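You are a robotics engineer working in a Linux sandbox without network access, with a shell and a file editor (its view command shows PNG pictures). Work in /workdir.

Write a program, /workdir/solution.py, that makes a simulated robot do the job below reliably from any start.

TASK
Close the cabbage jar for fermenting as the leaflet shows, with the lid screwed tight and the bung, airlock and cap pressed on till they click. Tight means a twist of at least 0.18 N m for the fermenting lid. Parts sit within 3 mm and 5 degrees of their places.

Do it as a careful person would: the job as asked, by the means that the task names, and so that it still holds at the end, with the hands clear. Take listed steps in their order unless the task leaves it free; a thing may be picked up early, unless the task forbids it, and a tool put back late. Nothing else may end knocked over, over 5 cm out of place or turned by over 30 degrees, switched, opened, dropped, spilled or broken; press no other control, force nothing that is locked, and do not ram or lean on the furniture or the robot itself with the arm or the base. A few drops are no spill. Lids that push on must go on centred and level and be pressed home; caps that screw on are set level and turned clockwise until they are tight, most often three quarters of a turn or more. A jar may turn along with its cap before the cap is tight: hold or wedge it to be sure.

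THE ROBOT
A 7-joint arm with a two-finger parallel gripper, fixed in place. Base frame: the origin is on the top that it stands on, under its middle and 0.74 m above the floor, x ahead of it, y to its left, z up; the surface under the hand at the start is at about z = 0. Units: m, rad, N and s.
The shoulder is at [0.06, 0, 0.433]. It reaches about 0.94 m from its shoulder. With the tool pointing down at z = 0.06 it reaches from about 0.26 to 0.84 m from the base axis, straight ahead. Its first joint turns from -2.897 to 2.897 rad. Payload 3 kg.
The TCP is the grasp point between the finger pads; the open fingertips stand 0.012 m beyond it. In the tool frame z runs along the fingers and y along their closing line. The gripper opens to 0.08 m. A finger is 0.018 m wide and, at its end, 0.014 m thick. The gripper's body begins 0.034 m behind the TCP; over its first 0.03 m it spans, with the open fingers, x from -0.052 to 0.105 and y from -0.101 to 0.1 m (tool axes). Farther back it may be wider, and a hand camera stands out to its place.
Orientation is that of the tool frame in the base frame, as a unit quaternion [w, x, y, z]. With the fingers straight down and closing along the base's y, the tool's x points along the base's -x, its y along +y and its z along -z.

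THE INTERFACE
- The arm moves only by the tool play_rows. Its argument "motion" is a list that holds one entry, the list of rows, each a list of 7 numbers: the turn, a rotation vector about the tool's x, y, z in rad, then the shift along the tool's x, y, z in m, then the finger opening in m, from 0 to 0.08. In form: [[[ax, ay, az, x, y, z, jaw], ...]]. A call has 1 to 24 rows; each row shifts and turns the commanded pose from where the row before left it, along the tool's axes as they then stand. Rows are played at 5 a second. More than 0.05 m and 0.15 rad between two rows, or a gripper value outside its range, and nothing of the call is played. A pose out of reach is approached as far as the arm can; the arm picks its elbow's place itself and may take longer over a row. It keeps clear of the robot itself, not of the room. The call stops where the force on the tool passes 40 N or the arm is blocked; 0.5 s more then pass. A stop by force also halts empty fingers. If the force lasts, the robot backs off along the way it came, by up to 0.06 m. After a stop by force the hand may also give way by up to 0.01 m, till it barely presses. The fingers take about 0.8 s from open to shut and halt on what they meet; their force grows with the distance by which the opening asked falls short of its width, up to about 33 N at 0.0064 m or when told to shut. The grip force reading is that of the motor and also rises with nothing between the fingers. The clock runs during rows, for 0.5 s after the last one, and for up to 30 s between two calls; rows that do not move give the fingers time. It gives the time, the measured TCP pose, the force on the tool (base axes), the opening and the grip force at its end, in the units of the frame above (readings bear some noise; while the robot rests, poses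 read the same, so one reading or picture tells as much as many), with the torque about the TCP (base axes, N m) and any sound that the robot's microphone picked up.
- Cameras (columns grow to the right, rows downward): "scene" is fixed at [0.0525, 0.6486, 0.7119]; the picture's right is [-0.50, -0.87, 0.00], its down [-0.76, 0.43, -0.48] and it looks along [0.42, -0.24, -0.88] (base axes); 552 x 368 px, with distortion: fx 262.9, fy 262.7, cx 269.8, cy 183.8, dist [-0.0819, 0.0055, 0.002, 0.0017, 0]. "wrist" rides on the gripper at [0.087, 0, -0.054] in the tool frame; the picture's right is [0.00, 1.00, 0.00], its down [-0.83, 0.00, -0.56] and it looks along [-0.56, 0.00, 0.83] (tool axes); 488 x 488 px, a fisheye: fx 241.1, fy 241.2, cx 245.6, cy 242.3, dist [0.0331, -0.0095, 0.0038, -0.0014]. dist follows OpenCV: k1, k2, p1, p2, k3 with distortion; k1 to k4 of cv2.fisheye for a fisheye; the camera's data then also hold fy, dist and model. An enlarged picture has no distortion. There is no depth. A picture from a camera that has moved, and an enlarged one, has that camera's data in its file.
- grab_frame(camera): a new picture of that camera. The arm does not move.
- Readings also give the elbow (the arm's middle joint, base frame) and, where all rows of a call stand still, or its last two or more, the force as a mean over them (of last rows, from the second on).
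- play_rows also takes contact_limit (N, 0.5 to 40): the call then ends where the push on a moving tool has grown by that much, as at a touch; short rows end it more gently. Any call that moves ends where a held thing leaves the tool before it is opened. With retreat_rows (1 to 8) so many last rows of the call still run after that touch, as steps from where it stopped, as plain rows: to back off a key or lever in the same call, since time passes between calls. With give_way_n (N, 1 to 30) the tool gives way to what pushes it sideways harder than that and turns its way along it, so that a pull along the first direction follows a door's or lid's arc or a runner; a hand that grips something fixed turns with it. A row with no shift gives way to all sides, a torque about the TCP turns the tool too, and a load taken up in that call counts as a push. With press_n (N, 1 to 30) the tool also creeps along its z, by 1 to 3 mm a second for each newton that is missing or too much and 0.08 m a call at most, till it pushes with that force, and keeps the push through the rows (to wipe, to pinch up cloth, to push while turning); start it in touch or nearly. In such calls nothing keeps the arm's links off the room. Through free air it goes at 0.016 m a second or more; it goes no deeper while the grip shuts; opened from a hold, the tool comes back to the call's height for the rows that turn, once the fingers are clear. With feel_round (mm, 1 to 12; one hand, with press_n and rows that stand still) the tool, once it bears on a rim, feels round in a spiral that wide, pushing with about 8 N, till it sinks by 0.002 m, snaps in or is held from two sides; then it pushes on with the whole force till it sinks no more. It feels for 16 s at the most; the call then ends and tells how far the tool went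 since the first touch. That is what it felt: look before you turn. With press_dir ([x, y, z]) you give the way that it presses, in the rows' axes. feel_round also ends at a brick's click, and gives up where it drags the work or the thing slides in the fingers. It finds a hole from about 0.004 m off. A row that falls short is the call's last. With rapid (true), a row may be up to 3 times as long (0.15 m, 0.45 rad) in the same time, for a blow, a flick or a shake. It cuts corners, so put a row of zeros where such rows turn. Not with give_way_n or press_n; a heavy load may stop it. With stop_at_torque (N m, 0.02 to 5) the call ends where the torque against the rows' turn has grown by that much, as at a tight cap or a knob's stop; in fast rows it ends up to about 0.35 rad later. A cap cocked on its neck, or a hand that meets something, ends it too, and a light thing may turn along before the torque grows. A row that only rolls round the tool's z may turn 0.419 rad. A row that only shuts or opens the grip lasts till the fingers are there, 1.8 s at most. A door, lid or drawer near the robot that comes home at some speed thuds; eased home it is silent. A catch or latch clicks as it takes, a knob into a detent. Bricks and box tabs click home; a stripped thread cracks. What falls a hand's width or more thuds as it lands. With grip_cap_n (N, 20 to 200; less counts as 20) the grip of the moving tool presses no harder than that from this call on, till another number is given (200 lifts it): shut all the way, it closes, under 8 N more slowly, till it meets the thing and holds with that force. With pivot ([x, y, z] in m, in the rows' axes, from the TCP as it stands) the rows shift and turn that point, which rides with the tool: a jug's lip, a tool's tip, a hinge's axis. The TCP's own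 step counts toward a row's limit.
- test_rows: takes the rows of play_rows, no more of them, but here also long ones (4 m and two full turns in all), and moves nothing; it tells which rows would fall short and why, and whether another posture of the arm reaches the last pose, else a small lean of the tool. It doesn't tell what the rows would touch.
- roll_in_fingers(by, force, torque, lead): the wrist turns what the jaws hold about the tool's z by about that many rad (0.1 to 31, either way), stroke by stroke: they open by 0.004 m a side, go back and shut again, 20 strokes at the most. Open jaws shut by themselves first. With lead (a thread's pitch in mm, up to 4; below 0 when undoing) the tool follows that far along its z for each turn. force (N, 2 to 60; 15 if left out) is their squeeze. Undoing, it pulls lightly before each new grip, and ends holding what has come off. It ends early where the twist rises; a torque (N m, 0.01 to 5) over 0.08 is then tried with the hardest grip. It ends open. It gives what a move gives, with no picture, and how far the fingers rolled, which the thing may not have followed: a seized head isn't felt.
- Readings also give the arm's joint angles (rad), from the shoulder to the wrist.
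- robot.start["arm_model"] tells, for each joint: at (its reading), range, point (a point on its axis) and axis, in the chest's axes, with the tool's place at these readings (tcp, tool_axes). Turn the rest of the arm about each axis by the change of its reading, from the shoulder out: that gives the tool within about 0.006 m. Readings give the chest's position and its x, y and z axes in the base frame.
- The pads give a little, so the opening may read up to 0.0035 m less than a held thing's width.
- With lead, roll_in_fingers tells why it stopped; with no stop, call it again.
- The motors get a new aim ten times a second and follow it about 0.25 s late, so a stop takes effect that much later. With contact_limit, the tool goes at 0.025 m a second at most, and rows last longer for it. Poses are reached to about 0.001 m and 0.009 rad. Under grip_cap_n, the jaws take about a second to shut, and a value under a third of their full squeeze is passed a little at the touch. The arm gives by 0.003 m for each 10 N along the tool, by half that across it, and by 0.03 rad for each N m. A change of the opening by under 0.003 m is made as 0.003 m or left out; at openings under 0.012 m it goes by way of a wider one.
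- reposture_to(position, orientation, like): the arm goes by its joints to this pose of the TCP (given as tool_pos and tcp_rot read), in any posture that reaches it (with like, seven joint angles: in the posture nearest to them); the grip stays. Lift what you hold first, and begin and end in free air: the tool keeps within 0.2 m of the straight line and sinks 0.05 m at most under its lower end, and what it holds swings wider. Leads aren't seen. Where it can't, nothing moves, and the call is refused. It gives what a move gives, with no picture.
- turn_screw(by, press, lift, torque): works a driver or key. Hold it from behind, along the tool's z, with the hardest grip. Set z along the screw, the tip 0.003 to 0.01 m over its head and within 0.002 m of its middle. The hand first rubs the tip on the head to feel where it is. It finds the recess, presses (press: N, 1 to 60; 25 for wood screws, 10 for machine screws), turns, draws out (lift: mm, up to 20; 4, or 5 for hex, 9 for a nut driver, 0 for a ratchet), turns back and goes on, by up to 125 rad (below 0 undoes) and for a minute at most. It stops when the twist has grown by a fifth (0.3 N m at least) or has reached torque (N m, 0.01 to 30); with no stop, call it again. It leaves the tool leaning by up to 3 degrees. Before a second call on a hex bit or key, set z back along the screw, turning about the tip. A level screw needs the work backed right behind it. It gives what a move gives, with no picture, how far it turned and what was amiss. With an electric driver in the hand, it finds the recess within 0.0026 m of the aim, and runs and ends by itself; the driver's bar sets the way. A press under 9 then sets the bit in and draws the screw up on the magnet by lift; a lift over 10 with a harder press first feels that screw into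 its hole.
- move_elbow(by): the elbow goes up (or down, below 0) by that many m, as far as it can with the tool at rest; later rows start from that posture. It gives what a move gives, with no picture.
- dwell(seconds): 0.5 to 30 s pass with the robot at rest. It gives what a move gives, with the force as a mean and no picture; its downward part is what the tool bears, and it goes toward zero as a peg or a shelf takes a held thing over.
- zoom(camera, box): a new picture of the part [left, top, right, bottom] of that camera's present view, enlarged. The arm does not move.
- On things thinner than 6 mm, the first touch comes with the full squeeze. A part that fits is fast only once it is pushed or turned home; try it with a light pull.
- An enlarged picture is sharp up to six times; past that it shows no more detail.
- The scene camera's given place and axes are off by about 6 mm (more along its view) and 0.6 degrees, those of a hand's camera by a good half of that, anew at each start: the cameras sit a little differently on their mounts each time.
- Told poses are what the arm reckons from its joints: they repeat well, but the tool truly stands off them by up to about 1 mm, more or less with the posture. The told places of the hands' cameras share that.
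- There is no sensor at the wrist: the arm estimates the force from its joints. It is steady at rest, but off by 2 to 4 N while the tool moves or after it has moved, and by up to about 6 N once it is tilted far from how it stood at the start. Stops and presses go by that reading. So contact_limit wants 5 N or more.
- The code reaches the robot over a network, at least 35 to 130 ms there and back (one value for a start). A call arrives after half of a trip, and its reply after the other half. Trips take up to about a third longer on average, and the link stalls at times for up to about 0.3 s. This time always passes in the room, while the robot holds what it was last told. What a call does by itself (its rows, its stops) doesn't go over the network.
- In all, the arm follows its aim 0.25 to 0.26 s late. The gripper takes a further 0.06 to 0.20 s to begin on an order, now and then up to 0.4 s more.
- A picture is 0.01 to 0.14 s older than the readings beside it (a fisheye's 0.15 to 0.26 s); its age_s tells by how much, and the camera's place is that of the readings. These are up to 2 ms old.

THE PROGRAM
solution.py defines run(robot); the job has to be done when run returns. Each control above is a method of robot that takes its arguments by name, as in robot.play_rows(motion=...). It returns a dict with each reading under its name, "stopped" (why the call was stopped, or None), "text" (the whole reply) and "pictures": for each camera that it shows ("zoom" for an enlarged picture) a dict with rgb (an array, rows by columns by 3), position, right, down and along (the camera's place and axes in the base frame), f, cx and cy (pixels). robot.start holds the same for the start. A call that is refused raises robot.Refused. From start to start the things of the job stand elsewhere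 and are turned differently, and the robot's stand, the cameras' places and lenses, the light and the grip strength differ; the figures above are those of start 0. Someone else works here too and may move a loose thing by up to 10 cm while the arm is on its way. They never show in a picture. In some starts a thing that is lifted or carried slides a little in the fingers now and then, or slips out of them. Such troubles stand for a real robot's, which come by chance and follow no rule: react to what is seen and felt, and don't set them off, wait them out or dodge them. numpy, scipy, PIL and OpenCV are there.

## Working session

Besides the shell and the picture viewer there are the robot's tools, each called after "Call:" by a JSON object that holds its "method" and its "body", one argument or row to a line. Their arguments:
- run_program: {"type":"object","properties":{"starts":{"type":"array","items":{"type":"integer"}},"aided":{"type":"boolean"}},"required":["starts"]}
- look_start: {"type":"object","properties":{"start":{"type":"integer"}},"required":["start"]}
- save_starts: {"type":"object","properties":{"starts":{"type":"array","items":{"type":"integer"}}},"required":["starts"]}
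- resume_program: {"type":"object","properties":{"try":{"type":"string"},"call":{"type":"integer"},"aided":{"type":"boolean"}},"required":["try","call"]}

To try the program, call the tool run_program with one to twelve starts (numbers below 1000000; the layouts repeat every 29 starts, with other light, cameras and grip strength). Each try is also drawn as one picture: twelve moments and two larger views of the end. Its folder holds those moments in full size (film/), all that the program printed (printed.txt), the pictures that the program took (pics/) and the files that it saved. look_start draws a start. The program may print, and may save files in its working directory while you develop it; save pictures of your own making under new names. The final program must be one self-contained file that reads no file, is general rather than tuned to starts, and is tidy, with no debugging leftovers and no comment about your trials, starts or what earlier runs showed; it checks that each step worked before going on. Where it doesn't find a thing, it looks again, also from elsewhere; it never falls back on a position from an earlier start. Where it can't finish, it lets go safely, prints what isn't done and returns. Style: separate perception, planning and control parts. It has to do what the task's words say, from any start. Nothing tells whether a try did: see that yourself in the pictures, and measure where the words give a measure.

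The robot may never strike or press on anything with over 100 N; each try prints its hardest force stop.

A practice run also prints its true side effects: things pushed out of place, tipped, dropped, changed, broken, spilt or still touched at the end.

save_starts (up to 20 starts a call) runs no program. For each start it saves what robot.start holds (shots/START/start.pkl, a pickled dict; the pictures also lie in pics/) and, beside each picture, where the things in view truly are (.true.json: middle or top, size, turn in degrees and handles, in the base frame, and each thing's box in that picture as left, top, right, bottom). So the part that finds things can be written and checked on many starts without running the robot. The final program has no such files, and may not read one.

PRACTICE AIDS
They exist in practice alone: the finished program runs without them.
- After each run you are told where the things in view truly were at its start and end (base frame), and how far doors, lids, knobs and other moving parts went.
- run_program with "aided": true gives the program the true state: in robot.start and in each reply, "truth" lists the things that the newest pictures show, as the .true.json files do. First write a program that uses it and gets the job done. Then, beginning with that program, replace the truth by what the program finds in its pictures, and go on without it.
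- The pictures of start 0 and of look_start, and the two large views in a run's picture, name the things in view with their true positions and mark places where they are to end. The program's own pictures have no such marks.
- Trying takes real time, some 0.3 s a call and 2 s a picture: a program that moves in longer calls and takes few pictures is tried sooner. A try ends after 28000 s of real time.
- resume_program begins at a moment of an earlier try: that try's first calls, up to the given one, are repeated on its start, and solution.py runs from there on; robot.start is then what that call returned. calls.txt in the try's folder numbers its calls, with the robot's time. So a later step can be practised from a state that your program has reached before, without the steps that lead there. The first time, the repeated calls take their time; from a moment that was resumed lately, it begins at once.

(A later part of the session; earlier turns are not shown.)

```bash
cd /workdir; cat src/50_job.py
```

```text
@dataclass
class Load:
    """What the fingers hold."""
    part: Part
    hold: Pose      # the tool's pose in the part's frame
    rest: Pose      # the way that the part rests on the table
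    opening: float  # at which the fingers let it go
    width: float    # the opening as it read when the grip was taken


class Handler:
    """Moves the hand about, finds loose parts, picks them up and puts them down."""

    def __init__(self, robot):
        self.arm, self.world = Arm(robot), World()
        self.eyes = Eyes(robot, self.arm)
        self.planner = Planner(Kinematics(robot.start), self.world)
        self.route = None
        self.load = None

    def enter(self, routes):
        """Goes to the top of the first route that the robot confirms, and returns that route."""
        self.leave()
        points = hand_points(round(self.arm.opening, 2))
        if self.load:
            points = np.r_[points, load_points(self.load.part, self.load.hold)]
        for route in itertools.islice(routes, 10):
            note("route", route)
            hops = self.planner.transit(self.arm.joints, route.posture, points)
            if hops and all(self.arm.jump(*hop) for hop in hops):
                if not route.lead.any() or self.arm.can_follow(route.stations()[-2::-1]):
                    return route
        raise Trouble("the hand finds no clear way")

    def descend(self, route):
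        self.route = route
        if not self.load:
            self.arm.jaw = route.opening
        self.arm.move(route.near + 0.15 * route.rise)
        self.arm.move(route.near)

    def leave(self):
        """Goes back up the present route, from wherever on it the hand is."""
        route = self.route
        if route:
            here = self.arm.pose
            below_near = route.near.p[2] - here.p[2]
            if below_near > 0.002:
                self.arm.move(here + route.lead * below_near / route.lead[2], step=0.015)
            self.arm.move(Pose(route.top.p, here.R))
            self.route = None

    def wanted(self):
        return [part for part in PARTS
                if part not in self.world.fitted and not (self.load and self.load.part is part)]

    def look_from(self, routes):
        """A wide view from the best of some outlooks, as a list; empty if none can be reached."""
        try:
            self.enter(routes)
        except Trouble:
            return []
        return [self.eyes.wide()]

    def seek(self, part):
        """The pose of a loose part; if that is not known, looks from more and more places."""
        azimuth = bearing(self.world.last_seen.get(part, self.world.holder).p - self.planner.kinematics.foot)
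        outlooks = [(0, 0.42, False), (0, 0.42, True), (0.5, 0.6, False), (-0.5, 0.6, False)]
        outlooks += [(swing, 0.42, inward) for swing in (0.7, -0.7, 1.4, -1.4, -2.1) for inward in (True, False)]
        views = []
        for swing, radius, inward in outlooks:
            if part not in self.world.loose:
                views = views[-1:] + self.look_from(self.planner.over_table(azimuth + swing, radius, inward))
                self.world.study(views, self.wanted())
        if part not in self.world.loose:
            raise Trouble(f"the {part.name} is nowhere to be seen")
        return self.world.loose[part]

    def take(self, part):
        """Picks a part up. Returns whether it is held so that it can go on the jar."""
        for _ in range(6):
            pose = self.seek(part)
            route = self.enter(self.planner.to_part(part, pose))
            if self.world.study([self.eyes.wide()], self.wanted()):
                continue
            self.descend(route)
            seen = self.world.look_again(self.eyes.close(part.middle(pose), part.shape.size / 2 + 0.03), part)
            if seen:
                hold = pose.inverse() @ route.goal
                shift, angle = route.goal.gap(seen @ hold)
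                note("correction", shift, angle, route.gap)
                if shift + 0.1 * angle < min(0.008, 0.001 + route.gap / 2):
                    self.route = replace(route, goal=seen @ hold)
                    self.close_on(part, seen)
                    del self.world.loose[part]
                    self.leave()
                    return route.direct
        raise Trouble(f"the {part.name} is never where it was last seen")

    def close_on(self, part, pose):
        """Goes down the last stretch of the present route and shuts the fingers on a part."""
        route = self.route
        self.arm.move(route.goal + 0.6 * route.lead)
        if any(self.arm.feel(route.goal + share * route.lead, 9) for share in (0.15, 0)):
            raise Trouble(f"the hand touched something on its way to the {part.name}")
        self.arm.grip(part.squeeze)
        note("gripped", part.name, self.arm.opening, self.arm.reading["grasp_force"], self.arm.pose.p - route.goal.p)
        if not part.width - 0.0045 < self.arm.opening < route.opening - 0.003:
            raise Trouble(f"the fingers shut to {1000 * self.arm.opening:.0f} mm, which is not the {part.name}")
        rest = Pose() if pose.lean < 1 else pose
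        self.load = Load(part, pose.inverse() @ route.goal, rest, route.opening, self.arm.opening)

    def check_hold(self):
        """Measures how the part sits in the fingers now."""
        load, tool = self.load, self.arm.pose
        view = self.eyes.close(load.part.middle(tool @ load.hold.inverse()), load.part.shape.size / 2 + 0.025)
        hold = find_in_hand(view, load.part, load.hold)
        if hold is None:
            raise Trouble(f"the {load.part.name} does not show between the fingers")
        load.hold = hold

    def let_go(self, opening):
        self.arm.grip(opening)
        self.load = None

    def put_down(self):
        """Sets the held part down where it is easy to take again."""
        load = self.load
        route = self.enter(self.planner.to_table(load.part, load.rest, load.hold, load.opening))
        pose = route.goal @ load.hold.inverse()
        self.descend(route)
        if pose.lean < 1:
            self.check_hold()
        self.arm.feel(pose @ load.hold + 0.0005 * -Z, 6)
        self.let_go(load.opening)
        self.world.loose[load.part] = pose
        self.leave()


# ======================================================================================
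# The job
# ======================================================================================

class Job(Handler):
    """Builds the jar up part by part."""

    ATTEMPTS = 5
    NUDGES = [0.00055 * np.sqrt(k) * heading(2.4 * k) for k in range(10)]

    def survey(self):
        """Finds the jar, sets the hand camera right on its holder, and looks over the table."""
        foot, views = self.planner.kinematics.foot, [self.eyes.first["wrist"]]
        fit = find_holder(views[0]) or find_holder(self.eyes.first["scene"])
        azimuth = bearing(self.arm.pose.p - foot)
        for stop in sorted(np.arange(-2.1, 2.2, 0.6), key=lambda angle: abs(angle - azimuth)):
            if not fit:
                fit = best([find_holder(view) for view in self.look_from(self.planner.over_table(stop, 0.42))], 0)
        if not fit:
            raise Trouble("the jar is nowhere to be seen")
        self.world.holder = fit.pose
        azimuth = bearing(fit.pose.p - foot)
        for swing, radius in ((0.9, 0.42), (0.4, 0.55), (-1.5, 0.42), (-0.85, 0.42), (-0.2, 0.42)):
            views += self.look_from(self.planner.over_table(azimuth + swing, radius))
        fit = best([find_holder(view) for view in views[-2:]], 0) or fit
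        self.world.holder = fit.pose
        for _ in range(2):
            close = self.jar_views((1, 0, -1), self.world.holder.p + 0.04 * Z, 0.13)
            holder = calibrate(self.world.holder, close, views)
            if holder:
                self.world.holder = holder
                self.world.see_neck(close[::2])
                note("holder", holder, self.eyes.cameras["wrist"].error)
                self.world.study(views, PARTS)
                return
        raise Trouble("the views of the jar's holder do not agree")

    def jar_views(self, sides, point, radius):
        views = []
        for side in sides:
            self.enter(self.planner.over_jar(side))
            views.append(self.eyes.close(point, radius))
        return views

    def fetch(self, part):
        for _ in range(3):
            if self.take(part):
                return
            self.put_down()
        raise Trouble(f"there is no grip on the {part.name} that fits the jar")

    def insert(self, part):
        """Lowers the held part on to its seat; where it sticks, tries again a little to the side."""
        route = self.enter(self.planner.to_jar(part, self.load.hold))
        seated = route.goal @ self.load.hold.inverse()
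        self.descend(route)
        self.arm.clicked = False
        for nudge in self.NUDGES:
            self.check_hold()
            goal, above = (seated + nudge) @ self.load.hold, part.mouth - seated.p[2]
            self.arm.move(goal + Z * (above + 0.011))
            if self.arm.pose.gap(goal)[1] < 0.012:
                goal = Pose(seated.p + nudge, self.arm.pose.R @ self.load.hold.R.T) @ self.load.hold
            for gap in (0.008, 0.005, 0.0025):
                self.arm.move(goal + Z * (above + gap))
            note("at mouth", (self.arm.pose.p - goal.p) * 1000, (self.arm.pose @ self.load.hold.inverse()).lean)
            for _ in range(2):
                self.arm.feel(goal, 6)
                note("lowered", (self.arm.pose.p - goal.p) * 1000, self.arm.reading["wrist_force"], self.arm.clicked)
                if self.arm.pose.p[2] - goal.p[2] < part.play:
                    self.route = replace(route, goal=goal)
                    self.world.fitted[part] = seated
                    return
            self.arm.move(self.arm.pose.at_height(route.near.p[2]), step=0.01)
        raise Trouble(f"the {part.name} does not go on")

    def take_fitted(self, part):
        """Takes a new grip from above on a part that is on the jar."""
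        pose = self.world.fitted[part]
        self.descend(self.enter(self.planner.to_fitted(part, pose)))
        self.close_on(part, pose)

    def grip_again(self, part):
        """Opens the fingers, turns back to where the twist began and shuts them again."""
        goal = self.route.goal.at_height(self.arm.pose.p[2])
        load = self.load
        self.let_go(part.width + 0.016)
        self.arm.move(goal + 0.002 * Z)
        self.arm.move(goal)
        self.arm.grip(part.squeeze)
        if abs(self.arm.opening - part.width) > 0.0045:
            raise Trouble(f"the fingers missed the {part.name}")
        self.load = load

    def screw_tight(self):
        """Turns the lid until the torque stops it, and stops it again at once on a new grip."""
        centre, total, was_stopped = self.world.seat(LID).p, 0.0, False
        while total < 18:
            angle, stopped = self.arm.twist(self.route.twist, centre, *((0.04, 6, 0.5) if was_stopped else (0.1, 6, 0.4)))
            note("twist", angle, stopped, self.arm.pose.p, self.arm.reading["torque"])
            if stopped and was_stopped and angle < 0.35:
                return
            total, was_stopped = total + max(angle, 0.3), stopped
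            self.grip_again(LID)
        raise Trouble("the lid turns without getting tight")

    def press_home(self, part):
        """Presses ever harder until the click; the bung is also turned under a light push."""
        if part is BUNG:
            self.arm.grip(0.012)
            note("hard grip", self.arm.opening, self.arm.reading["grasp_force"])
        for force in (10, 15, 20, 25, 30):
            if not self.arm.clicked:
                self.arm.press(force)
                note("pressed", force, self.arm.pose.p - self.route.goal.p, self.arm.reading["wrist_force"], self.arm.clicked)
            if part is BUNG and force in (15, 30):
                self.turn_to_click(part)
        if not self.arm.clicked:
            raise Trouble(f"the {part.name} does not click")

    def turn_to_click(self, part):
        left = self.route.twist - self.route.goal.gap(self.arm.pose)[1]
        for _ in range(8):
            if self.arm.clicked:
                return
            if left < 0.25:
                self.grip_again(part)
                left = self.route.twist
            left -= self.arm.twist(0.28, self.world.seat(part).p, 0.07, 9, 0.4)[0]
            note("turned", left, self.arm.pose.p - self.route.goal.p, self.arm.reading["torque"], self.arm.clicked)

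    def inspect(self, part):
        """Looks at the jar from two sides, and notes whether and where it carries the part."""
        self.world.fitted.pop(part, None)
        seat = self.world.seat(part)
        views = self.jar_views((1, -1), part.middle(seat), part.shape.size / 2 + 0.035)
        if part in (DISC, WEIGHT):
            self.world.see_neck(views)
        pose = find_on_jar(views, part, seat)
        if pose:
            self.world.fitted[part] = pose

    def put_on(self, part):
        """One attempt at a step of the leaflet."""
        if part in self.world.fitted:
            centred = self.world.centred(part)
            self.take_fitted(part)
            if not centred:
                del self.world.fitted[part]
                self.insert(part)
        else:
            self.fetch(part)
            self.insert(part)
            if part is AIRLOCK and not self.arm.clicked:
                self.let_go(part.width + part.ease)
                self.take_fitted(part)
        if part is LID:
            self.screw_tight()
        elif part in (BUNG, AIRLOCK, CAP):
            self.press_home(part)
        self.let_go(part.width + part.ease)
        self.inspect(part)
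        if not (part in self.world.fitted and self.world.centred(part)
                and self.world.fitted[part].p[2] < part.seat + 0.0025):
            raise Trouble(f"the {part.name} does not sit right")

    def recover(self, part):
        """Gets the hand empty and up after a mishap, and finds out if the part is on the jar."""
        load, place = self.load, self.arm.pose.p
        if load and self.arm.opening > load.width - 0.002 and part not in self.world.fitted:
            self.put_down()
            return
        self.let_go(max(self.arm.jaw, part.width + part.ease))
        self.leave()
        if load:
            self.world.last_seen[part] = Pose(place)
            if norm(flat(place - self.world.holder.p)) < 0.1:
                self.inspect(part)

    def complete(self, part):
        for attempt in range(self.ATTEMPTS):
            try:
                if attempt:
                    self.recover(part)
                self.put_on(part)
                return
            except Trouble as trouble:
                print(f"{part.name}: {trouble}")
        raise Trouble(f"the {part.name} could not be put on")


def run(robot):
    job, todo = Job(robot), list(PARTS)
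    try:
        job.survey()
        while todo:
            note("=====", todo[0].name)
            job.complete(todo[0])
            todo.pop(0)
        print("The jar is closed.")
    except Trouble as trouble:
        print(f"Stopped: {trouble}. Not done: {', '.join(part.name for part in todo)}.")
```

```bash
cd /workdir; cat src/40_arm.py src/31_plan.py
```

```text
# ======================================================================================
# Control
# ======================================================================================

class Arm:
    """The robot's motion calls, in terms of poses. Every move starts from the measured pose."""

    def __init__(self, robot):
        self.robot, self.reading = robot, robot.start
        self.jaw = 0.08          # the opening that the rows ask for
        self.clicked = False     # a snap was heard, and no pop after it
        self.at_rest = True
        self.lag = np.zeros(3)   # how far the last short move ended from its goal
        self.trim = Pose()       # from the reading to the pose that the latest picture gave

    @property
    def _told(self):
        quaternion = np.roll(self.reading["tcp_rot"], -1)
        return Pose(self.reading["tool_pos"], Rotation.from_quat(quaternion).as_matrix())

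    @property
    def pose(self):
        return self._told @ self.trim

    def align(self, pose):
        """Takes a better value for the present pose."""
        self.trim = self._told.inverse() @ pose

    @property
    def joints(self):
        return np.array(self.reading["joint angles"])

    @property
    def opening(self):
        return self.reading["opening"]

    def _read(self, reply):
        self.reading, self.at_rest, self.lag = reply, False, np.zeros(3)
        for sound in re.findall("snap|click|pop", str(reply.get("heard"))):
            self.clicked = sound != "pop"
        return reply["stopped"]

    def _row(self, start, end):
        return [*turn_vector(start.R.T @ end.R).tolist(), *start.local(end.p).tolist(), float(self.jaw)]

    def _rows(self, goal, step):
        start = self.pose + -self.lag / 2
        shift, angle = start.gap(goal)
        shares = np.linspace(0, 1, 2 + int(max(shift / step, angle / 0.14)))
        poses = [start.towards(goal, share) for share in shares]
        return [self._row(*pair) for pair in zip(poses, poses[1:])]

    def _still(self, count):
        return [self._row(Pose(), Pose())] * count

    def _play(self, rows, **options):
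        """Plays rows; returns why they were stopped, if they were."""
        for first in range(0, len(rows), 24):
            stopped = self._read(self.robot.play_rows(motion=[rows[first:first + 24]], **options))
            if stopped:
                return stopped
        return None

    def rest(self):
        if not self.at_rest:
            self._read(self.robot.dwell(seconds=0.5))
            self.at_rest = True

    def can_follow(self, poses):
        rows = [self._row(*pair) for pair in zip([self.pose] + poses, poses)]
        text = self.robot.test_rows(motion=[rows])["text"]
        if "every row is in reach" not in text: note("test_rows", text)
        return "every row is in reach" in text

    def jump(self, pose, posture):
        """Goes by the joints, through free air. Returns False if the robot finds no way."""
        try:
            stopped = self._read(self.robot.reposture_to(
                position=pose.p.tolist(), like=posture.tolist(),
                orientation=np.roll(Rotation.from_matrix(pose.R).as_quat(), 1).tolist()))
        except self.robot.Refused as e:
            note("refused", pose.p, str(e))
            return False
        if stopped:
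            raise Trouble(f"the arm stopped on its way ({stopped})")
        return True

    def move(self, goal, step=0.03):
        short = self.pose.gap(goal)[0] < 0.005
        stopped = self._play(self._rows(goal, step))
        if stopped or self.pose.gap(goal)[0] > 0.01:
            raise Trouble(f"the hand did not get where it was sent ({stopped or 'out of reach'})")
        self.lag = (self.pose.p - goal.p) * short

    def feel(self, goal, limit):
        """Moves slowly until the goal or a touch. Returns whether it was stopped."""
        return bool(self._play(self._rows(goal, 0.01), contact_limit=limit))

    def grip(self, opening):
        self.jaw = opening
        self._play(self._still(1))

    def _downward(self, force):
        return {"press_n": force, "press_dir": (-self.pose.R[2]).tolist()}

    def press(self, force, **options):
        self._play(self._still(8), **self._downward(force), **options)

    def twist(self, angle, centre, step, press, torque):
        """Turns clockwise about the upright through centre while pressing down.

        Returns the angle turned and whether the torque stopped it.
        """
        start, count = self.pose, int(np.ceil(angle / step))
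        rows = [self._row(start, start.turned(-Z * angle / count, centre))] * count
        stopped = self._play(rows, stop_at_torque=torque, **self._downward(press))
        return start.gap(self.pose)[1], bool(stopped)


class Eyes:
    """Takes pictures and wraps them as views."""

    def __init__(self, robot, arm):
        self.robot, self.arm = robot, arm
        self.cameras = {"wrist": Camera(), "scene": Camera()}
        self.first = {name: self._wide_view(name, robot.start["pictures"][name]) for name in self.cameras}

    def _view(self, name, picture):
        body = HAND_BODY[:2] if name == "wrist" else HAND_BODY
        hand = [solid.moved(self.arm.pose) for solid in body + fingers(self.arm.opening)]
        view = View(picture, self.cameras[name], hand)
        if name == "wrist":
            self.arm.align(view.tool)
        return view

    def _wide_view(self, name, picture):
        view = self._view(name, picture)
        view.learn_wood()
        return view

    def wide(self, name="wrist"):
        self.arm.rest()
        return self._wide_view(name, self.robot.grab_frame(camera=name)["pictures"][name])

    def close(self, point, radius):
        """An enlarged view from the hand of everything within radius of a point."""
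        self.arm.rest()
        lens = copy.copy(self.first["wrist"])
        lens.told = self.arm.pose @ CAMERA
        half = np.clip(radius / lens.pixel_size(point), lens.size[0] / 12, lens.size[0] / 3)
        middle = np.clip(lens.project(point), half, lens.size - half)
        box = np.r_[middle - half, middle + half].round().astype(int).tolist()
        return self._view("wrist", self.robot.zoom(camera="wrist", box=box)["pictures"]["zoom"])


@dataclass
class Route:
    """A way down to a goal at one orientation: from top, at carrying height, by way of near."""
    goal: Pose
    lead: np.ndarray            # from the goal to near
    opening: float              # of the fingers
    cost: float = 0.0
    twist: float = 0.0          # the hand can turn this far clockwise about the upright at the goal
    direct: bool = True         # a part taken this way can go on the jar without a new grip
    gap: float = 0.0            # between the hand at the goal and the nearest obstacle
    rise: np.ndarray = None     # from near to top
    posture: np.ndarray = None  # the joint angles at top

    @property
    def near(self):
        return self.goal + self.lead

    @property
    def top(self):
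        return self.near + self.rise

    def stations(self):
        """Poses along the way, from the far end of the twist up to the top."""
        return ([self.goal.turned(-Z * self.twist * share) for share in (1, 0.8, 0.6, 0.4, 0.2) if self.twist]
                + [self.goal + self.lead * share for share in (0, 0.33, 0.67, 1)]
                + [self.near + self.rise * share for share in (0.15, 0.3, 0.5, 0.75, 1)])


@functools.lru_cache
def hand_points(opening):
    return np.concatenate([solid.skin(0.012) for solid in HAND_BODY]
                          + [solid.skin(0.005) for solid in fingers(opening)])


def load_points(part, hold):
    """Points on a held part, in the tool frame; hold is the tool's pose in the part's frame."""
    return hold.local(np.concatenate([solid.skin(0.008) for solid in part.shape.solids]))


def clearance(points, solids):
    """The least distance from some points to some solids, counted up to 0.05."""
    middle = (points.min(0) + points.max(0)) / 2
    reach = norm(points - middle).max() + 0.05
    return min([0.05] + [solid.distance(points).min() for solid in solids if solid.distance(middle) < reach])


def slant_of(hold):
    """The tilt of the hand on a part that stands upright; positive with the camera lifted."""
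    return np.arctan2(hold.R[2, 0], -hold.R[2, 2])


def fingertip_drop(tilt):
    return 0.012 * np.cos(tilt) + 0.009 * abs(np.sin(tilt))


YAWS = np.arange(24) * np.pi / 12
TILTS = (0.0, 0.13, -0.13, 0.26, -0.26, 0.39, -0.39, 0.52, -0.52, 0.7, -0.7, 0.85, 1.0)


def standing_grips(part, pose):
    """Grips on an upright part: the tool's pose, the opening on the way, and a cost."""
    for yaw, tilt, offset in itertools.product(YAWS, TILTS, {part.offset, -part.offset}):
        height = max(part.grip, part.floor + fingertip_drop(tilt) + 0.001)
        yield (pose @ Pose(R=turn(Z * yaw)) @ Pose((0, offset, height), hand_down(0.0, tilt)),
               part.width + 0.016, 0.8 * abs(tilt))


def lying_grips(part, pose):
    """Grips on the lying airlock: square across its cup, else askew or from end to end."""
    skin = pose @ np.concatenate([solid.skin(0.003) for solid in part.shape.solids])
    options = [(np.pi, tilt, part.grip, 0.0, 0.0) for tilt in (0.6, 0.7, 0.8, 0.9, 1.0)]
    for yaw, tilt in itertools.product(YAWS, (-0.35, -0.18, 0, 0.18, 0.35, 0.6, 0.85)):
        skew = abs(np.sin(yaw))
        cost = 0.8 * abs(tilt) + 2.5 * skew ** 2
        options += [(yaw, tilt, along, 0.021 * (skew > 0.9), cost + 20 * abs(along - 0.05))
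                    for along in ((0.041, 0.053, 0.065) if skew < 0.8 else (0.05,))]
    for yaw, tilt, along, lift, cost in options:
        height = max(part.radius, fingertip_drop(tilt) + 0.0035 + lift)
        tool = Pose(flat(pose @ (Z * along)) + Z * height, hand_down(bearing(pose.axis) + yaw, tilt))
        x, y, z = tool.local(skin).T
        between = y[(abs(x) < 0.01) & (z < 0.013)]
        if np.ptp(between) < 0.071:
            yield (tool @ Pose(Y * (between.min() + between.max()) / 2),
                   round(min(np.ptp(between) + 0.015, 0.08), 3), cost)


class Planner:
    """Chooses how the hand gets to things without touching anything else."""

    CARRY_HEIGHT = 0.33
    LEAST_GAP = 0.002
    NEW_GRIP_COST = 2.5

    def __init__(self, kinematics, world):
        self.kinematics, self.world, self.hold_costs = kinematics, world, {}

    def routes(self, wishes, avoid, graze=(), load=np.zeros((0, 3))):
        """Yields the routes among wishes that the arm can take, best first.

        Hand and load keep well clear of the solids in avoid; the hand may pass close to graze.
        """
        doubt, passed = self.world.table.doubt_reader(), []
        for route in wishes:
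            points = route.goal @ hand_points(route.opening)
            if points[:, 2].min() < self.LEAST_GAP or clearance(points, graze) < self.LEAST_GAP / 2:
                continue
            route.gap = clearance(points, avoid)
            if route.gap >= self.LEAST_GAP:
                route.cost += 0.016 / (route.gap + 0.003) + 6 * doubt(points).mean()
                passed += self._rises(route, np.r_[hand_points(route.opening), load])
        for route, postures in self._reachable(passed):
            hand = hand_points(route.opening)
            if self._arm_clear(postures) and all(
                    clearance(pose @ np.r_[hand, load], avoid) >= self.LEAST_GAP
                    and clearance(pose @ hand, graze) >= self.LEAST_GAP / 2 for pose in route.stations()):
                yield route

    def _rises(self, route, points):
        """The route with its ways up to carrying height, out or in to where the wrist is at ease."""
        lift = self.CARRY_HEIGHT - (route.near @ points)[:, 2].min()
        if lift <= 0:
            return [replace(route, rise=np.zeros(3))]
        wrist = flat(route.near.p - 0.21 * route.near.axis - self.kinematics.foot)
        shift = np.clip(norm(wrist), 0.345, 0.74) - norm(wrist)
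        ways = [(1, 0)] + [(1.8, 0), (2.2, 0.8), (2.2, -0.8)] * bool(shift > 0.03)
        return [replace(route, cost=route.cost + 0.2 * (stretch - 1),
                        rise=Z * lift + stretch * shift * heading(bearing(wrist) + swing)) for stretch, swing in ways]

    def _reachable(self, routes):
        """The routes that some posture can follow all the way, with those postures, best first."""
        if not routes:
            return []
        swivels = np.repeat((0.0, 0.7, -0.7), len(routes))
        stations = [route.stations() for route in routes] * 3
        places = np.array([[pose.p for pose in poses] for poses in stations])
        axes = np.array([[pose.R for pose in poses] for poses in stations])
        postures = np.zeros((*places.shape[:2], 7))
        alive = np.arange(len(places))
        q = self.kinematics.seeds(places[:, 0], axes[:, 0], swivels)
        for k in range(places.shape[1]):
            solved, reached = self.kinematics.solve(places[alive, k], axes[alive, k], q, 25 if k else 40)
            reached &= (abs(solved - q).max(1) < 0.8) | (k == 0)
            alive, q = alive[reached], solved[reached]
            postures[alive, k] = q
        found = []
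        for i in alive:
            route, path = routes[i % len(routes)], self.kinematics.facing_forward(postures[i])
            slack = self.kinematics.slack(path).min()
            if slack > 0.03:
                cost = route.cost + 0.06 / min(slack, 0.5) + 0.4 * abs(path[:, 2]).max()
                found.append((replace(route, cost=cost, posture=path[-1]), path))
        return sorted(found, key=lambda entry: entry[0].cost)

    def _arm_clear(self, postures):
        """Whether the forearm and wrist keep off the things in the room."""
        joints, axes, _, _ = self.kinematics.chain(postures)
        elbow, wrist, flange = joints[:, 3], joints[:, 4], joints[:, 6]
        solids = [solid for solid in self.world.screens() if solid not in PEDESTAL]
        balls = [(elbow + share * (wrist - elbow), 0.095) for share in (0.25, 0.5, 0.75, 1)]
        balls += [(flange - back * axes[:, 6], 0.065) for back in (0.06, 0.12)]
        return all(np.minimum(distance(solids, centres), centres[:, 2]).min() > radius for centres, radius in balls)

    def transit(self, start, end, points):
        """Hops (pose, posture) from one posture to another that keep points of the tool clear."""
        def gap(q):
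            return clearance(self.kinematics.pose(q) @ points, self.world.screens())

        needed = min(0.025, 0.7 * gap(start), 0.7 * gap(end))
        height = max(self.kinematics.pose(q).p[2] for q in (start, end))
        middle = self.kinematics.pose((start + end) / 2).at_height(height)
        outward = unit(flat(middle.p - self.kinematics.foot))
        for lift, shift in ((0, 0), (0.04, 0), (0.04, 0.1), (0.14, 0.05), (0.1, 0.2)):
            via, reached = self.kinematics.solve(middle.p + Z * lift + outward * shift, middle.R, (start + end) / 2)
            legs = [(start, via[0]), (via[0], end)] if lift else [(start, end)]
            if (reached[0] or not lift) and all(gap(q) > needed for leg in legs for q in np.linspace(*leg, 12)[1:]):
                hops = [q for a, b in legs for q in np.linspace(a, b, 2 + int(abs(b - a)[:6].max() / 1.1))[1:]]
                return [(self.kinematics.pose(q), q) for q in hops]
        return None

    def _outlooks(self, wishes):
        """Routes to poses from which to take a picture, given as (pose, cost)."""
        routes = [Route(pose, np.zeros(3), 0.08, cost) for pose, cost in wishes]
        return self.routes(routes, self.world.obstacles() + self.world.jar())

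    def over_table(self, azimuth, radius, inward=False):
        """Outlooks over a stretch of the table, looking away from the robot or back at it."""
        yaw, tilt = (azimuth + 0.5, -0.1) if inward else (azimuth + np.pi, 0.22)
        place = self.kinematics.foot + Z * 0.4
        return self._outlooks([(Pose(place + heading(azimuth) * (radius + shift), hand_down(yaw + swing, tilt)),
                                10 * abs(shift) + abs(swing))
                               for shift in (0, 0.08, -0.06) for swing in (0, -1.0)])

    def over_jar(self, side):
        """Outlooks that see the jar across a corner of its holder; side counts quarter turns."""
        away = flat(self.world.holder.p - self.kinematics.foot)
        corner = bearing(self.world.holder.R[:, 0]) + np.pi / 4
        corner += np.pi / 2 * np.round(wrap(bearing(-away) + 0.1 - corner) / (np.pi / 2))
        place = self.world.holder.p + Z * (self.CARRY_HEIGHT + 0.013)
        return self._outlooks([(Pose(place + unit(away) * shift, hand_down(corner + side * np.pi / 2)), 12 * shift)
                               for shift in np.arange(0, 0.17, 0.02)])

    def to_jar(self, part, hold):
        """Routes that bring a held part to its seat."""
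        seat = self.world.seat(part) + Z * part.drop
        lead = Z * (part.mouth + 0.016 - seat.p[2])
        for twist in part.twist:
            wishes = [Route(seat @ Pose(R=turn(Z * yaw)) @ hold, lead, part.width + part.ease, twist=twist)
                      for yaw in YAWS]
            yield from self.routes(wishes, self.world.obstacles(but=part), self.world.jar(), load_points(part, hold))

    def to_part(self, part, pose, direct_only=False):
        """Routes to grip a loose part, best those that let it go straight on the jar."""
        wishes, screens = [], self.world.screens()
        for goal, opening, cost in (lying_grips if pose.lean > 1 else standing_grips)(part, pose):
            hold_cost = self._hold_cost(part, pose.inverse() @ goal)
            route = Route(goal, -0.055 * goal.axis, opening, cost + hold_cost, direct=hold_cost < self.NEW_GRIP_COST)
            if route.direct or not direct_only:
                eye = route.near @ CAMERA.p
                route.cost += 1.5 * any(solid.hides(part.middle(pose), eye) for solid in screens)
                wishes.append(route)
        avoid, graze = self.world.obstacles(but=part), part.shape.at(pose)
        (graze if pose.p[2] > 0.05 else avoid).extend(self.world.jar())
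        return self.routes(wishes, avoid, graze)

    def _hold_cost(self, part, hold):
        """How awkward it is to put a part on the jar when it is held this way."""
        off_best = abs(slant_of(hold) - part.slant)
        if abs(hold.R[2, 1]) > 0.05 or off_best > (0.25 if part.slant else 0.45) or hold.p[2] < part.grip - 0.002:
            return self.NEW_GRIP_COST
        kind = part, round(slant_of(hold), 2)
        if kind not in self.hold_costs:
            route = next(self.to_jar(part, hold), None)
            self.hold_costs[kind] = (min(4 * off_best + 0.5 * route.cost, self.NEW_GRIP_COST - 0.5) if route
                                     else self.NEW_GRIP_COST)
        return self.hold_costs[kind]

    def to_fitted(self, part, pose):
        """Routes to take a new grip from above on a part that stands on the jar."""
        lead = Z * max(0.045, part.mouth + 0.016 - part.seat)
        for twist in part.twist:
            wishes = [Route(goal, lead, part.width + part.ease, 5 * cost, twist)
                      for goal, _, cost in standing_grips(part, pose) if goal.lean > np.pi - 0.45]
            yield from self.routes(wishes, self.world.obstacles(but=part), self.world.jar())

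    def to_table(self, part, rest, hold, opening):
        """Routes that set a held part down on bare wood, the way up that the pose rest has it,
        at a place where it can then be gripped for the jar."""
        others = self.world.obstacles(but=part) + self.world.jar()
        spots = np.array([flat(self.world.holder.p) + reach * heading(yaw)
                          for reach in (0.17, 0.22, 0.27, 0.32) for yaw in YAWS])
        room = np.minimum(self.world.table.room(spots) + 0.03, distance(others, spots + Z * 0.02))
        costs = 8 * abs(norm(spots - self.kinematics.foot) - 0.5) - 20 * np.minimum(room, 0.14)
        for spot in spots[[i for i in np.argsort(costs) if room[i] > part.radius + 0.04][:6]]:
            poses = [Pose(spot, turn(Z * yaw)) @ (rest + -flat(part.middle(rest))) for yaw in YAWS]
            wishes = [Route(pose @ hold, Z * 0.03, opening) for pose in poses]
            found = []
            for route in self.routes(wishes, others, (), load_points(part, hold)):
                if all(route.goal is not other.goal for other, _ in found):
                    found.append((route, next(self.to_part(part, route.goal @ hold.inverse(), True), None)))
                if found and rest.lean < 1:
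                    break
            found = [(route.cost + again.cost, route) for route, again in found if again]
            yield from (route for _, route in sorted(found, key=lambda entry: entry[0])[:3])
```

```bash
cd /workdir; cat src/21_find.py; cat dev.py devnote.py devrun.py ed.py n.sh
```

```text
def best(fits, least):
    """The fit with the highest score, if that is at least the given one."""
    return max((fit for fit in fits if fit.score >= least), key=lambda fit: fit.score, default=None)


def find_holder(view):
    """The jar's holder, sought around every patch of shredded cabbage."""
    fits = []
    for place, _ in blobs(view, KRAUT, 0.08, 0.008, wood_around=0):
        for yaw in np.arange(4) * np.pi / 8:
            guess = Pose(flat(place), turn(Z * yaw))
            fits.append(match([view], HOLDER, guess, on_table(0.012, 0.15), screens=GLASS.at(guess)))
    return best([fit for fit in fits if fit.share > 0.25], 0.42)


def sighting(view, shape, guess, spread, **options):
    """A shape's outline, the pixels where the view shows it, and their weights; or None."""
    fit = match([view], shape, guess, spread, **options)
    if fit.edges < 0.5:
        return None
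    outline = Outline(view, shape, fit.pose, options.get("screens", ()))
    offset, contrast = view.find_edges(outline.pixels, outline.normals, 2)
    return outline, outline.pixels + offset[:, None] * outline.normals, np.clip(contrast / 8, 0, 1)


def calibrate(holder, holder_views, open_hand_views):
    """Fits the hand camera's mounting error and the holder's pose together, to the holder from
    different sides and to the finger pads. Returns the holder's pose, or None if they disagree."""
    far = [sighting(view, HOLDER, holder, (0.006, 0.006, 0.004, 0.015, 0.015, 0.03), screens=GLASS.at(holder))
           for view in holder_views]
    near = [sighting(view.unscreened(), OPEN_PADS, view.tool, (0.003, 0.003, 0.005, 0.01, 0.01, 0.01), axes=view.told.R)
            for view in open_hand_views]
    far, near = list(filter(None, far)), list(filter(None, near))
    if len(far) < 2 or not near:
        return None
    spread = np.r_[0.003, 0.003, 0.005, [0.006] * 3, 0.02, 0.02, 0.001, 0.1]

    def holder_at(state):
        return holder.turned(Z * state[9]) + state[6:9]

    def misses(state, sightings):
        return np.concatenate([
            ((outline.view.project(pose @ outline.points, state[:6]) - seen) * outline.normals).sum(1) * weight
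            for outline, seen, weight in sightings
            for pose in [holder_at(state) if sightings is far else outline.view.tool]])

    state = least_squares(lambda s: np.r_[misses(s * spread, far), misses(s * spread, near), 0.5 * s],
                          np.zeros(10), loss="soft_l1", f_scale=0.5).x * spread
    note("calibrated", len(far), len(near), [np.median(abs(misses(state, group))) for group in (far, near)])
    if max(np.median(abs(misses(state, group))) for group in (far, near)) > 0.8:
        return None
    holder_views[0].camera.error = state[:6]
    return holder_at(state)


def resting(part, place, yaw=0.0):
    """The pose of a part that rests on the table with its middle over a place."""
    if part is not AIRLOCK:
        return Pose(flat(place))
    axis = heading(yaw)
    return Pose(flat(place) + Z * part.radius - axis * part.height / 2, turn_between(Z, axis))


def follow(view, part, pose, spread, screens=()):
    """Finds a part on the table again, within about spread of where it was."""
    yaw_spread = min(0.3, 25 * spread) if pose.lean > 1 else 0
    return match([view], part.shape, pose, on_table(spread, yaw_spread), pivot=part.middle(pose), screens=screens)


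def find_part(view, part, screens=()):
    """Every place on the table where the view seems to show the part."""
    area = 0.0022 if part is AIRLOCK else np.pi * (part.radius ** 2 - 0.6 * part.offset ** 2)
    fits = []
    for place, yaw in blobs(view, part.shape.colour, min(part.height / 2, 0.017), area):
        if view.shows(place, screens):
            yaws = (yaw, yaw + np.pi) if part is AIRLOCK else (0,)
            fits.append(best([follow(view, part, resting(part, place, angle), 0.2 * part.radius + 0.004, screens)
                              for angle in yaws], 0.45))
    return [fit for fit in fits if fit and fit.share > 0.4]


def find_block(view):
    """The drying block, sought around every small dark spot that could be one of its holes."""
    fits = []
    for place, _ in blobs(view, SHADOW, 0.022, 0.00015):
        for yaw in np.arange(16) * np.pi / 8:
            guess = Pose(flat(place) + 0.035 * heading(yaw), turn(Z * yaw))
            fits.append(Matcher([view], BLOCK, guess, on_table(0.001, 0.12), pivot=place).search())
    fits = sorted(fits, key=lambda matcher: -matcher.merit)[:3]
    fits = [matcher.refine().result() for matcher in fits]
    return next((fit.pose for fit in fits if fit.share > 0.6 and fit.edges > 0.9), None)


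class TableTop:
    """A plan of the places where some view showed bare wood."""

    CELL, HALF = 0.01, 110

    def __init__(self):
        ticks = np.arange(-self.HALF, self.HALF + 1) * self.CELL
        self.cells = np.stack([*np.meshgrid(ticks, ticks), np.zeros((len(ticks),) * 2)], -1)
        self.wood = np.zeros(self.cells.shape[:2], np.float32)

    def add(self, view):
        self.wood = np.maximum(self.wood, sample(view.likeness(WOOD, 1), view.project(self.cells)))

    def _read(self, plan, points):
        return sample(plan, points[..., :2] / self.CELL + self.HALF)

    def bare(self, points):
        return self._read(self.wood, points)

    def room(self, points):
        """The distance from each point to the nearest place that was not seen bare."""
        return self._read(np.float32(ndimage.distance_transform_edt(self.wood > 0.4) * self.CELL), points)

    def doubt_reader(self):
        """A function that gives 1 for low points over wide patches that were not seen bare."""
        covered = ndimage.binary_opening(self.wood < 0.4, np.ones((8, 8)))
        plan = ndimage.binary_dilation(covered, iterations=3).astype(np.float32)
        return lambda points: self._read(plan, points) * (points[..., 2] < 0.16)


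def find_leaflet(views, table):
    """The leaflet: paper colour on its face, no wood under it, and wood around its foot."""
    across, up = np.meshgrid(np.linspace(-0.19, 0.19, 7), np.linspace(0.05, 0.95, 4))
    face = np.stack([across, 0.0965 * (up - 1), 0.265 * up], -1).reshape(-1, 3)
    ends = [(side * 0.23, y, 0) for side in (-1, 1) for y in (-0.08, -0.04, 0, 0.04)]
    apron = np.r_[[(x, -0.115, 0) for x in across[0]], ends]

    def score(states):
        axes = turn(states[:, 2:] * Z).transpose(0, 2, 1)
        on_face, around = (points @ axes + flat(states)[:, None] for points in (face, apron))
        paper, count = 0, 8
        for view in views:
            pixels = view.project(on_face)
            paper = paper + sample(view.likeness(LEAFLET.colour, 2) - view.likeness(WOOD, 2), pixels).sum(1)
            count = count + view.contains(pixels).sum(1)
        return 0.5 * paper / count + table.bare(around).mean(1) - table.bare(flat(on_face)).mean(1)

    random = np.random.default_rng(0)
    states = random.uniform((-0.9, -0.9, -np.pi), (0.9, 0.9, np.pi), (150000, 3))
    foot, front = flat(states), 0.13 * heading(states[:, 2] - np.pi / 2)
    states = states[(table.bare(foot + front) > 0.5) & (table.bare(foot + 0.5 * front) < 0.5)]
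    for step in 0.03 * 0.6 ** np.arange(6):
        if not len(states):
            return None
        states = states[np.argsort(-score(states))[:20]]
        states = np.r_[states, np.repeat(states, 40, 0) + random.normal(size=(40 * len(states), 3)) * (step, step, 4 * step)]
    state = states[score(states).argmax()]
    guess = Pose(flat(state), turn(Z * state[2]))
    fits = [match([view], LEAFLET, guess, on_table(0.008, 0.03)) for view in views]
    fit = best([fit for fit in fits if fit.share > 0.4], 0.35)
    return fit.pose if fit else guess if score(state[None])[0] > 0.7 else None


def locate(views, part, screens=()):
    """The pose on the table where the views best agree that the part rests, or None."""
    places = []
    for fit in sorted((fit for view in views for fit in find_part(view, part, screens)), key=lambda f: f.pixel):
        if all(norm(fit.pose.p - other.pose.p) > 0.02 for other in places):
            places.append(fit)
    for fit in places:
        seen = [fit] + [follow(view, part, fit.pose, 0.006, screens) for view in views
                        if view.shows(part.middle(fit.pose), screens)]
        fit.edges, fit.colour = np.average([(other.edges, other.colour) for other in seen], 0,
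                                           [other.share / other.pixel for other in seen])
    fit = best(places, 0.48)
    return fit and fit.pose


def find_in_hand(view, part, hold):
    """The tool's pose in the frame of the part that it holds, or None if the part is gone."""
    tool, sway = view.tool, 0.04 if part.offset else 0.01
    fit = match([view], part.shape, tool @ hold.inverse(), (0.003, 0.0005, 0.003, sway, 0.08, sway),
                axes=tool.R, pivot=tool.p)
    note("in hand", part.name, fit, "shift", (tool.local(fit.pose.p) - hold.inverse().p) * 1000, "turn", np.degrees(turn_vector(tool.R.T @ fit.pose.R @ hold.R)))
    return fit.pose.inverse() @ tool if fit.edges > 0.45 else None


def find_on_jar(views, part, seat):
    """The pose of a part at or somewhat above its seat, from views from different sides."""
    spread = (0.0012, 0.0012, 0.0012, 0.02, 0.02, 0)
    fit = match(views, part.shape, seat, spread)
    note("on jar", part.name, fit, seat.inverse() @ fit.pose)
    if fit.edges < 0.5:
        rises = np.arange(0.004, part.mouth - part.seat + 0.006, 0.006)
        fit = max([fit] + [match(views, part.shape, seat + Z * rise, np.multiply(spread, 3))
                           for rise in rises], key=lambda other: other.edges)
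        note("on jar, wider", part.name, fit, seat.inverse() @ fit.pose)
    return fit.pose if fit.edges > 0.45 else None


class World:
    """What is known about the things on the table."""

    def __init__(self):
        self.holder = self.neck = self.leaflet = self.block = None
        self.loose, self.last_seen = {}, {}
        self.fitted = {}
        self.table = TableTop()

    def fixtures(self):
        placed = ((LEAFLET, self.leaflet), (BLOCK, self.block), (HOLDER, self.holder))
        return STAND + [solid for shape, pose in placed if pose for solid in shape.at(pose)]

    def jar(self):
        stack = [solid for part, pose in self.fitted.items() for solid in part.shape.at(pose)]
        return GLASS.at(self.holder) + stack if self.holder else []

    def obstacles(self, but=None):
        return self.fixtures() + [solid for part, pose in self.loose.items() if part is not but
                                  for solid in part.shape.at(pose)]

    def screens(self):
        return self.fixtures() + self.jar()

    def seat(self, part):
        """Where the part belongs: upright, on the axis of the part that carries it."""
        below = self.fitted.get(part.base)
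        place = below @ (Z * part.base.height) if below else self.neck.p
        return Pose(place).at_height(part.seat)

    def see_neck(self, views):
        """Measures the jar's own axis; the jar has some play in its holder."""
        guess = Pose(flat(self.holder.p))
        fit = match(views, NECK, guess, (0.001, 0.001, 0.0005, 0, 0, 0))
        note("neck", fit, guess.inverse() @ fit.pose)
        self.neck = fit.pose if fit.edges > 0.35 else self.neck or guess

    def centred(self, part):
        """Whether a part on the jar stands upright on its axis, at most its play too high."""
        pose, seat = self.fitted[part], self.seat(part)
        return norm(flat(pose.p - seat.p)) < 0.0018 and pose.lean < 0.06 and pose.p[2] - seat.p[2] < part.play

    def study(self, views, wanted):
        """Takes in wide views: drops what is no longer in its place, and seeks what is missing.
        Returns whether any part turned out to be elsewhere."""
        before = dict(self.loose)
        for view in views:
            self.table.add(view)
            self._verify(view)
        self.leaflet = self.leaflet or find_leaflet(views, self.table)
        for view in views:
            self.block = self.block or find_block(view)
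        for part in wanted:
            pose = self.loose.get(part) or locate(views, part, self.screens())
            if pose:
                self.loose[part] = self.last_seen[part] = pose
        return before != self.loose

    def _verify(self, view):
        for part, pose in list(self.loose.items()):
            screens = self.obstacles(but=part) + self.jar()
            if (pose.p[2] < 0.05 and view.pixel_size(pose.p) < 0.0026
                    and Outline(view, part.shape, pose, screens).share > 0.8):
                fit = follow(view, part, pose, 0.003, screens)
                if fit.score < 0.35:
                    note("gone", part.name, fit)
                    del self.loose[part]

    def look_again(self, view, part):
        """The exact pose of a loose part from a close view, or None if it is no longer there."""
        pose = self.loose.pop(part)
        guesses = [pose] + [pose.turned(Z * np.pi, part.middle(pose))] * bool(pose.lean > 1)
        fits = [follow(view, part, guess, 0.005, self.screens()) for guess in guesses]
        note("close look", part.name, *fits)
        fit = best(fits, 0.4)
        if fit:
            self.loose[part] = fit.pose
        return fit and fit.pose


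# ---- development logging (not part of the final program)
import pickle as _pickle, time as _time
class Logged:
    def __init__(s, robot):
        s._r = robot; s.start = robot.start; s.Refused = robot.Refused; s.log = [('start', {}, robot.start, '')]; s.T = {}; s.tag = ''; s.n = 0
        s._upd(robot.start); s._f = open('log.pkl', 'wb'); _pickle.dump(s.log[0], s._f)
    def _upd(s, r):
        for t in r.get('truth') or []: s.T[t['name']] = t
    def __getattr__(s, name):
        fn = getattr(s._r, name)
        def call(**k):
            s.n += 1
            try: r = fn(**k)
            except s.Refused as e:
                _pickle.dump((name, k, 'REFUSED ' + str(e), s.tag), s._f); s._f.flush(); raise
            s._upd(r); _pickle.dump((name, k, r, s.tag), s._f); s._f.flush()
            return r
        return call
_out = open('dev.txt', 'w')
import builtins as _b
def print(*a):
    _b.print(*a, file=_out, flush=True)


def _fmt(x):
    if isinstance(x, Fit): return '<e%.2f c%.2f s%.2f>' % (x.edges, x.colour, x.share)
    if isinstance(x, Pose): return '(%s | %s)' % (' '.join('%.1f' % v for v in x.p * 1000), ' '.join('%.1f' % v for v in np.degrees(x.axis)))
    if isinstance(x, Route): return '[cost %.2f goal %s yaw %.0f tilt %.0f tw %.1f %s q %s]' % (x.cost, np.round(x.goal.p * 1000), np.degrees(bearing(x.goal.R[:, 0])), np.degrees(slant_of(x.goal)), x.twist, 'direct' if x.direct else 'REGRIP', np.round(x.posture, 1))
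    if isinstance(x, (float, np.floating)): return '%.4g' % x
    if isinstance(x, np.ndarray): return '[%s]' % ' '.join('%g' % v for v in np.round(x.ravel(), 4 if abs(x).max() < 0.05 else 2))
    return str(x)
def note(*a):
    R = globals().get('_R')
    if R: R.tag = ' '.join(map(_fmt, a[:2]))
    print('  .', R.n if R else '', *map(_fmt, a))

import io as _io
_KEEP = {k: v for k, v in list(globals().items()) if isinstance(v, (Part, Shape))}
_KEEP.update({'STAND%d' % i: s for i, s in enumerate(STAND)})
def _dump(job, path):
    ids = {id(v): k for k, v in _KEEP.items()}; ids[id(job.arm.robot)] = 'robot'
    class P(_pickle.Pickler):
        def persistent_id(s, o):
            if isinstance(o, type) and o.__module__ == __name__: return 'class:' + o.__name__
            return ids.get(id(o))
    for v in job.eyes.first.values(): v.cache = {}
    with open(path, 'wb') as f: P(f).dump(job)
def _load(path, robot):
    class U(_pickle.Unpickler):
        def persistent_load(s, k): return robot if k == 'robot' else globals()[k[6:]] if k.startswith('class:') else _KEEP[k]
    job = U(open(path, 'rb')).load(); job.arm.at_rest = False
    return job
if 'Job' in globals():
    _complete = Job.complete
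    def _c(job, part):
        _dump(job, 'ckpt_%s.pkl' % part.name.split()[-1]); return _complete(job, part)
    Job.complete = _c
_run = run
def run(robot):
    import traceback, time
    robot = Logged(robot)
    globals()['_R'] = robot
    t0 = time.process_time()
    try: _run(robot)
    except Exception:
        print(traceback.format_exc()); _b.print('CRASH', traceback.format_exc()[-600:])
    note('cpu', time.process_time() - t0)
    _b.print(*[l.strip()[:110] for l in open('dev.txt') if not l.startswith('  .')][-6:], sep='\n')
def sub(f,a,b,n=1):
    f='/workdir/src/'+{'head':'00_head','things':'10_things','see':'20_see','find':'21_find','kin':'30_kin','plan':'31_plan','arm':'40_arm','job':'50_job'}[f]+'.py'
    s=open(f).read(); assert s.count(a)>=1,(f,a); assert n==0 or s.count(a)==1,('many',f,a); open(f,'w').write(s.replace(a,b))
def between(f,a,b,new):
    f='/workdir/src/'+{'head':'00_head','things':'10_things','see':'20_see','find':'21_find','kin':'30_kin','plan':'31_plan','arm':'40_arm','job':'50_job'}[f]+'.py'
    s=open(f).read(); i=s.index(a); j=s.index(b,i) if b else len(s); open(f,'w').write(s[:i]+new+s[j:])
#!/bin/bash
# n.sh RUN START [pattern to drop]
grep -v -E "${3:-route \[cost 0.4[0-9] }" runs/$(printf %03d $1)_start$2/dev.txt | cut -c1-190
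```

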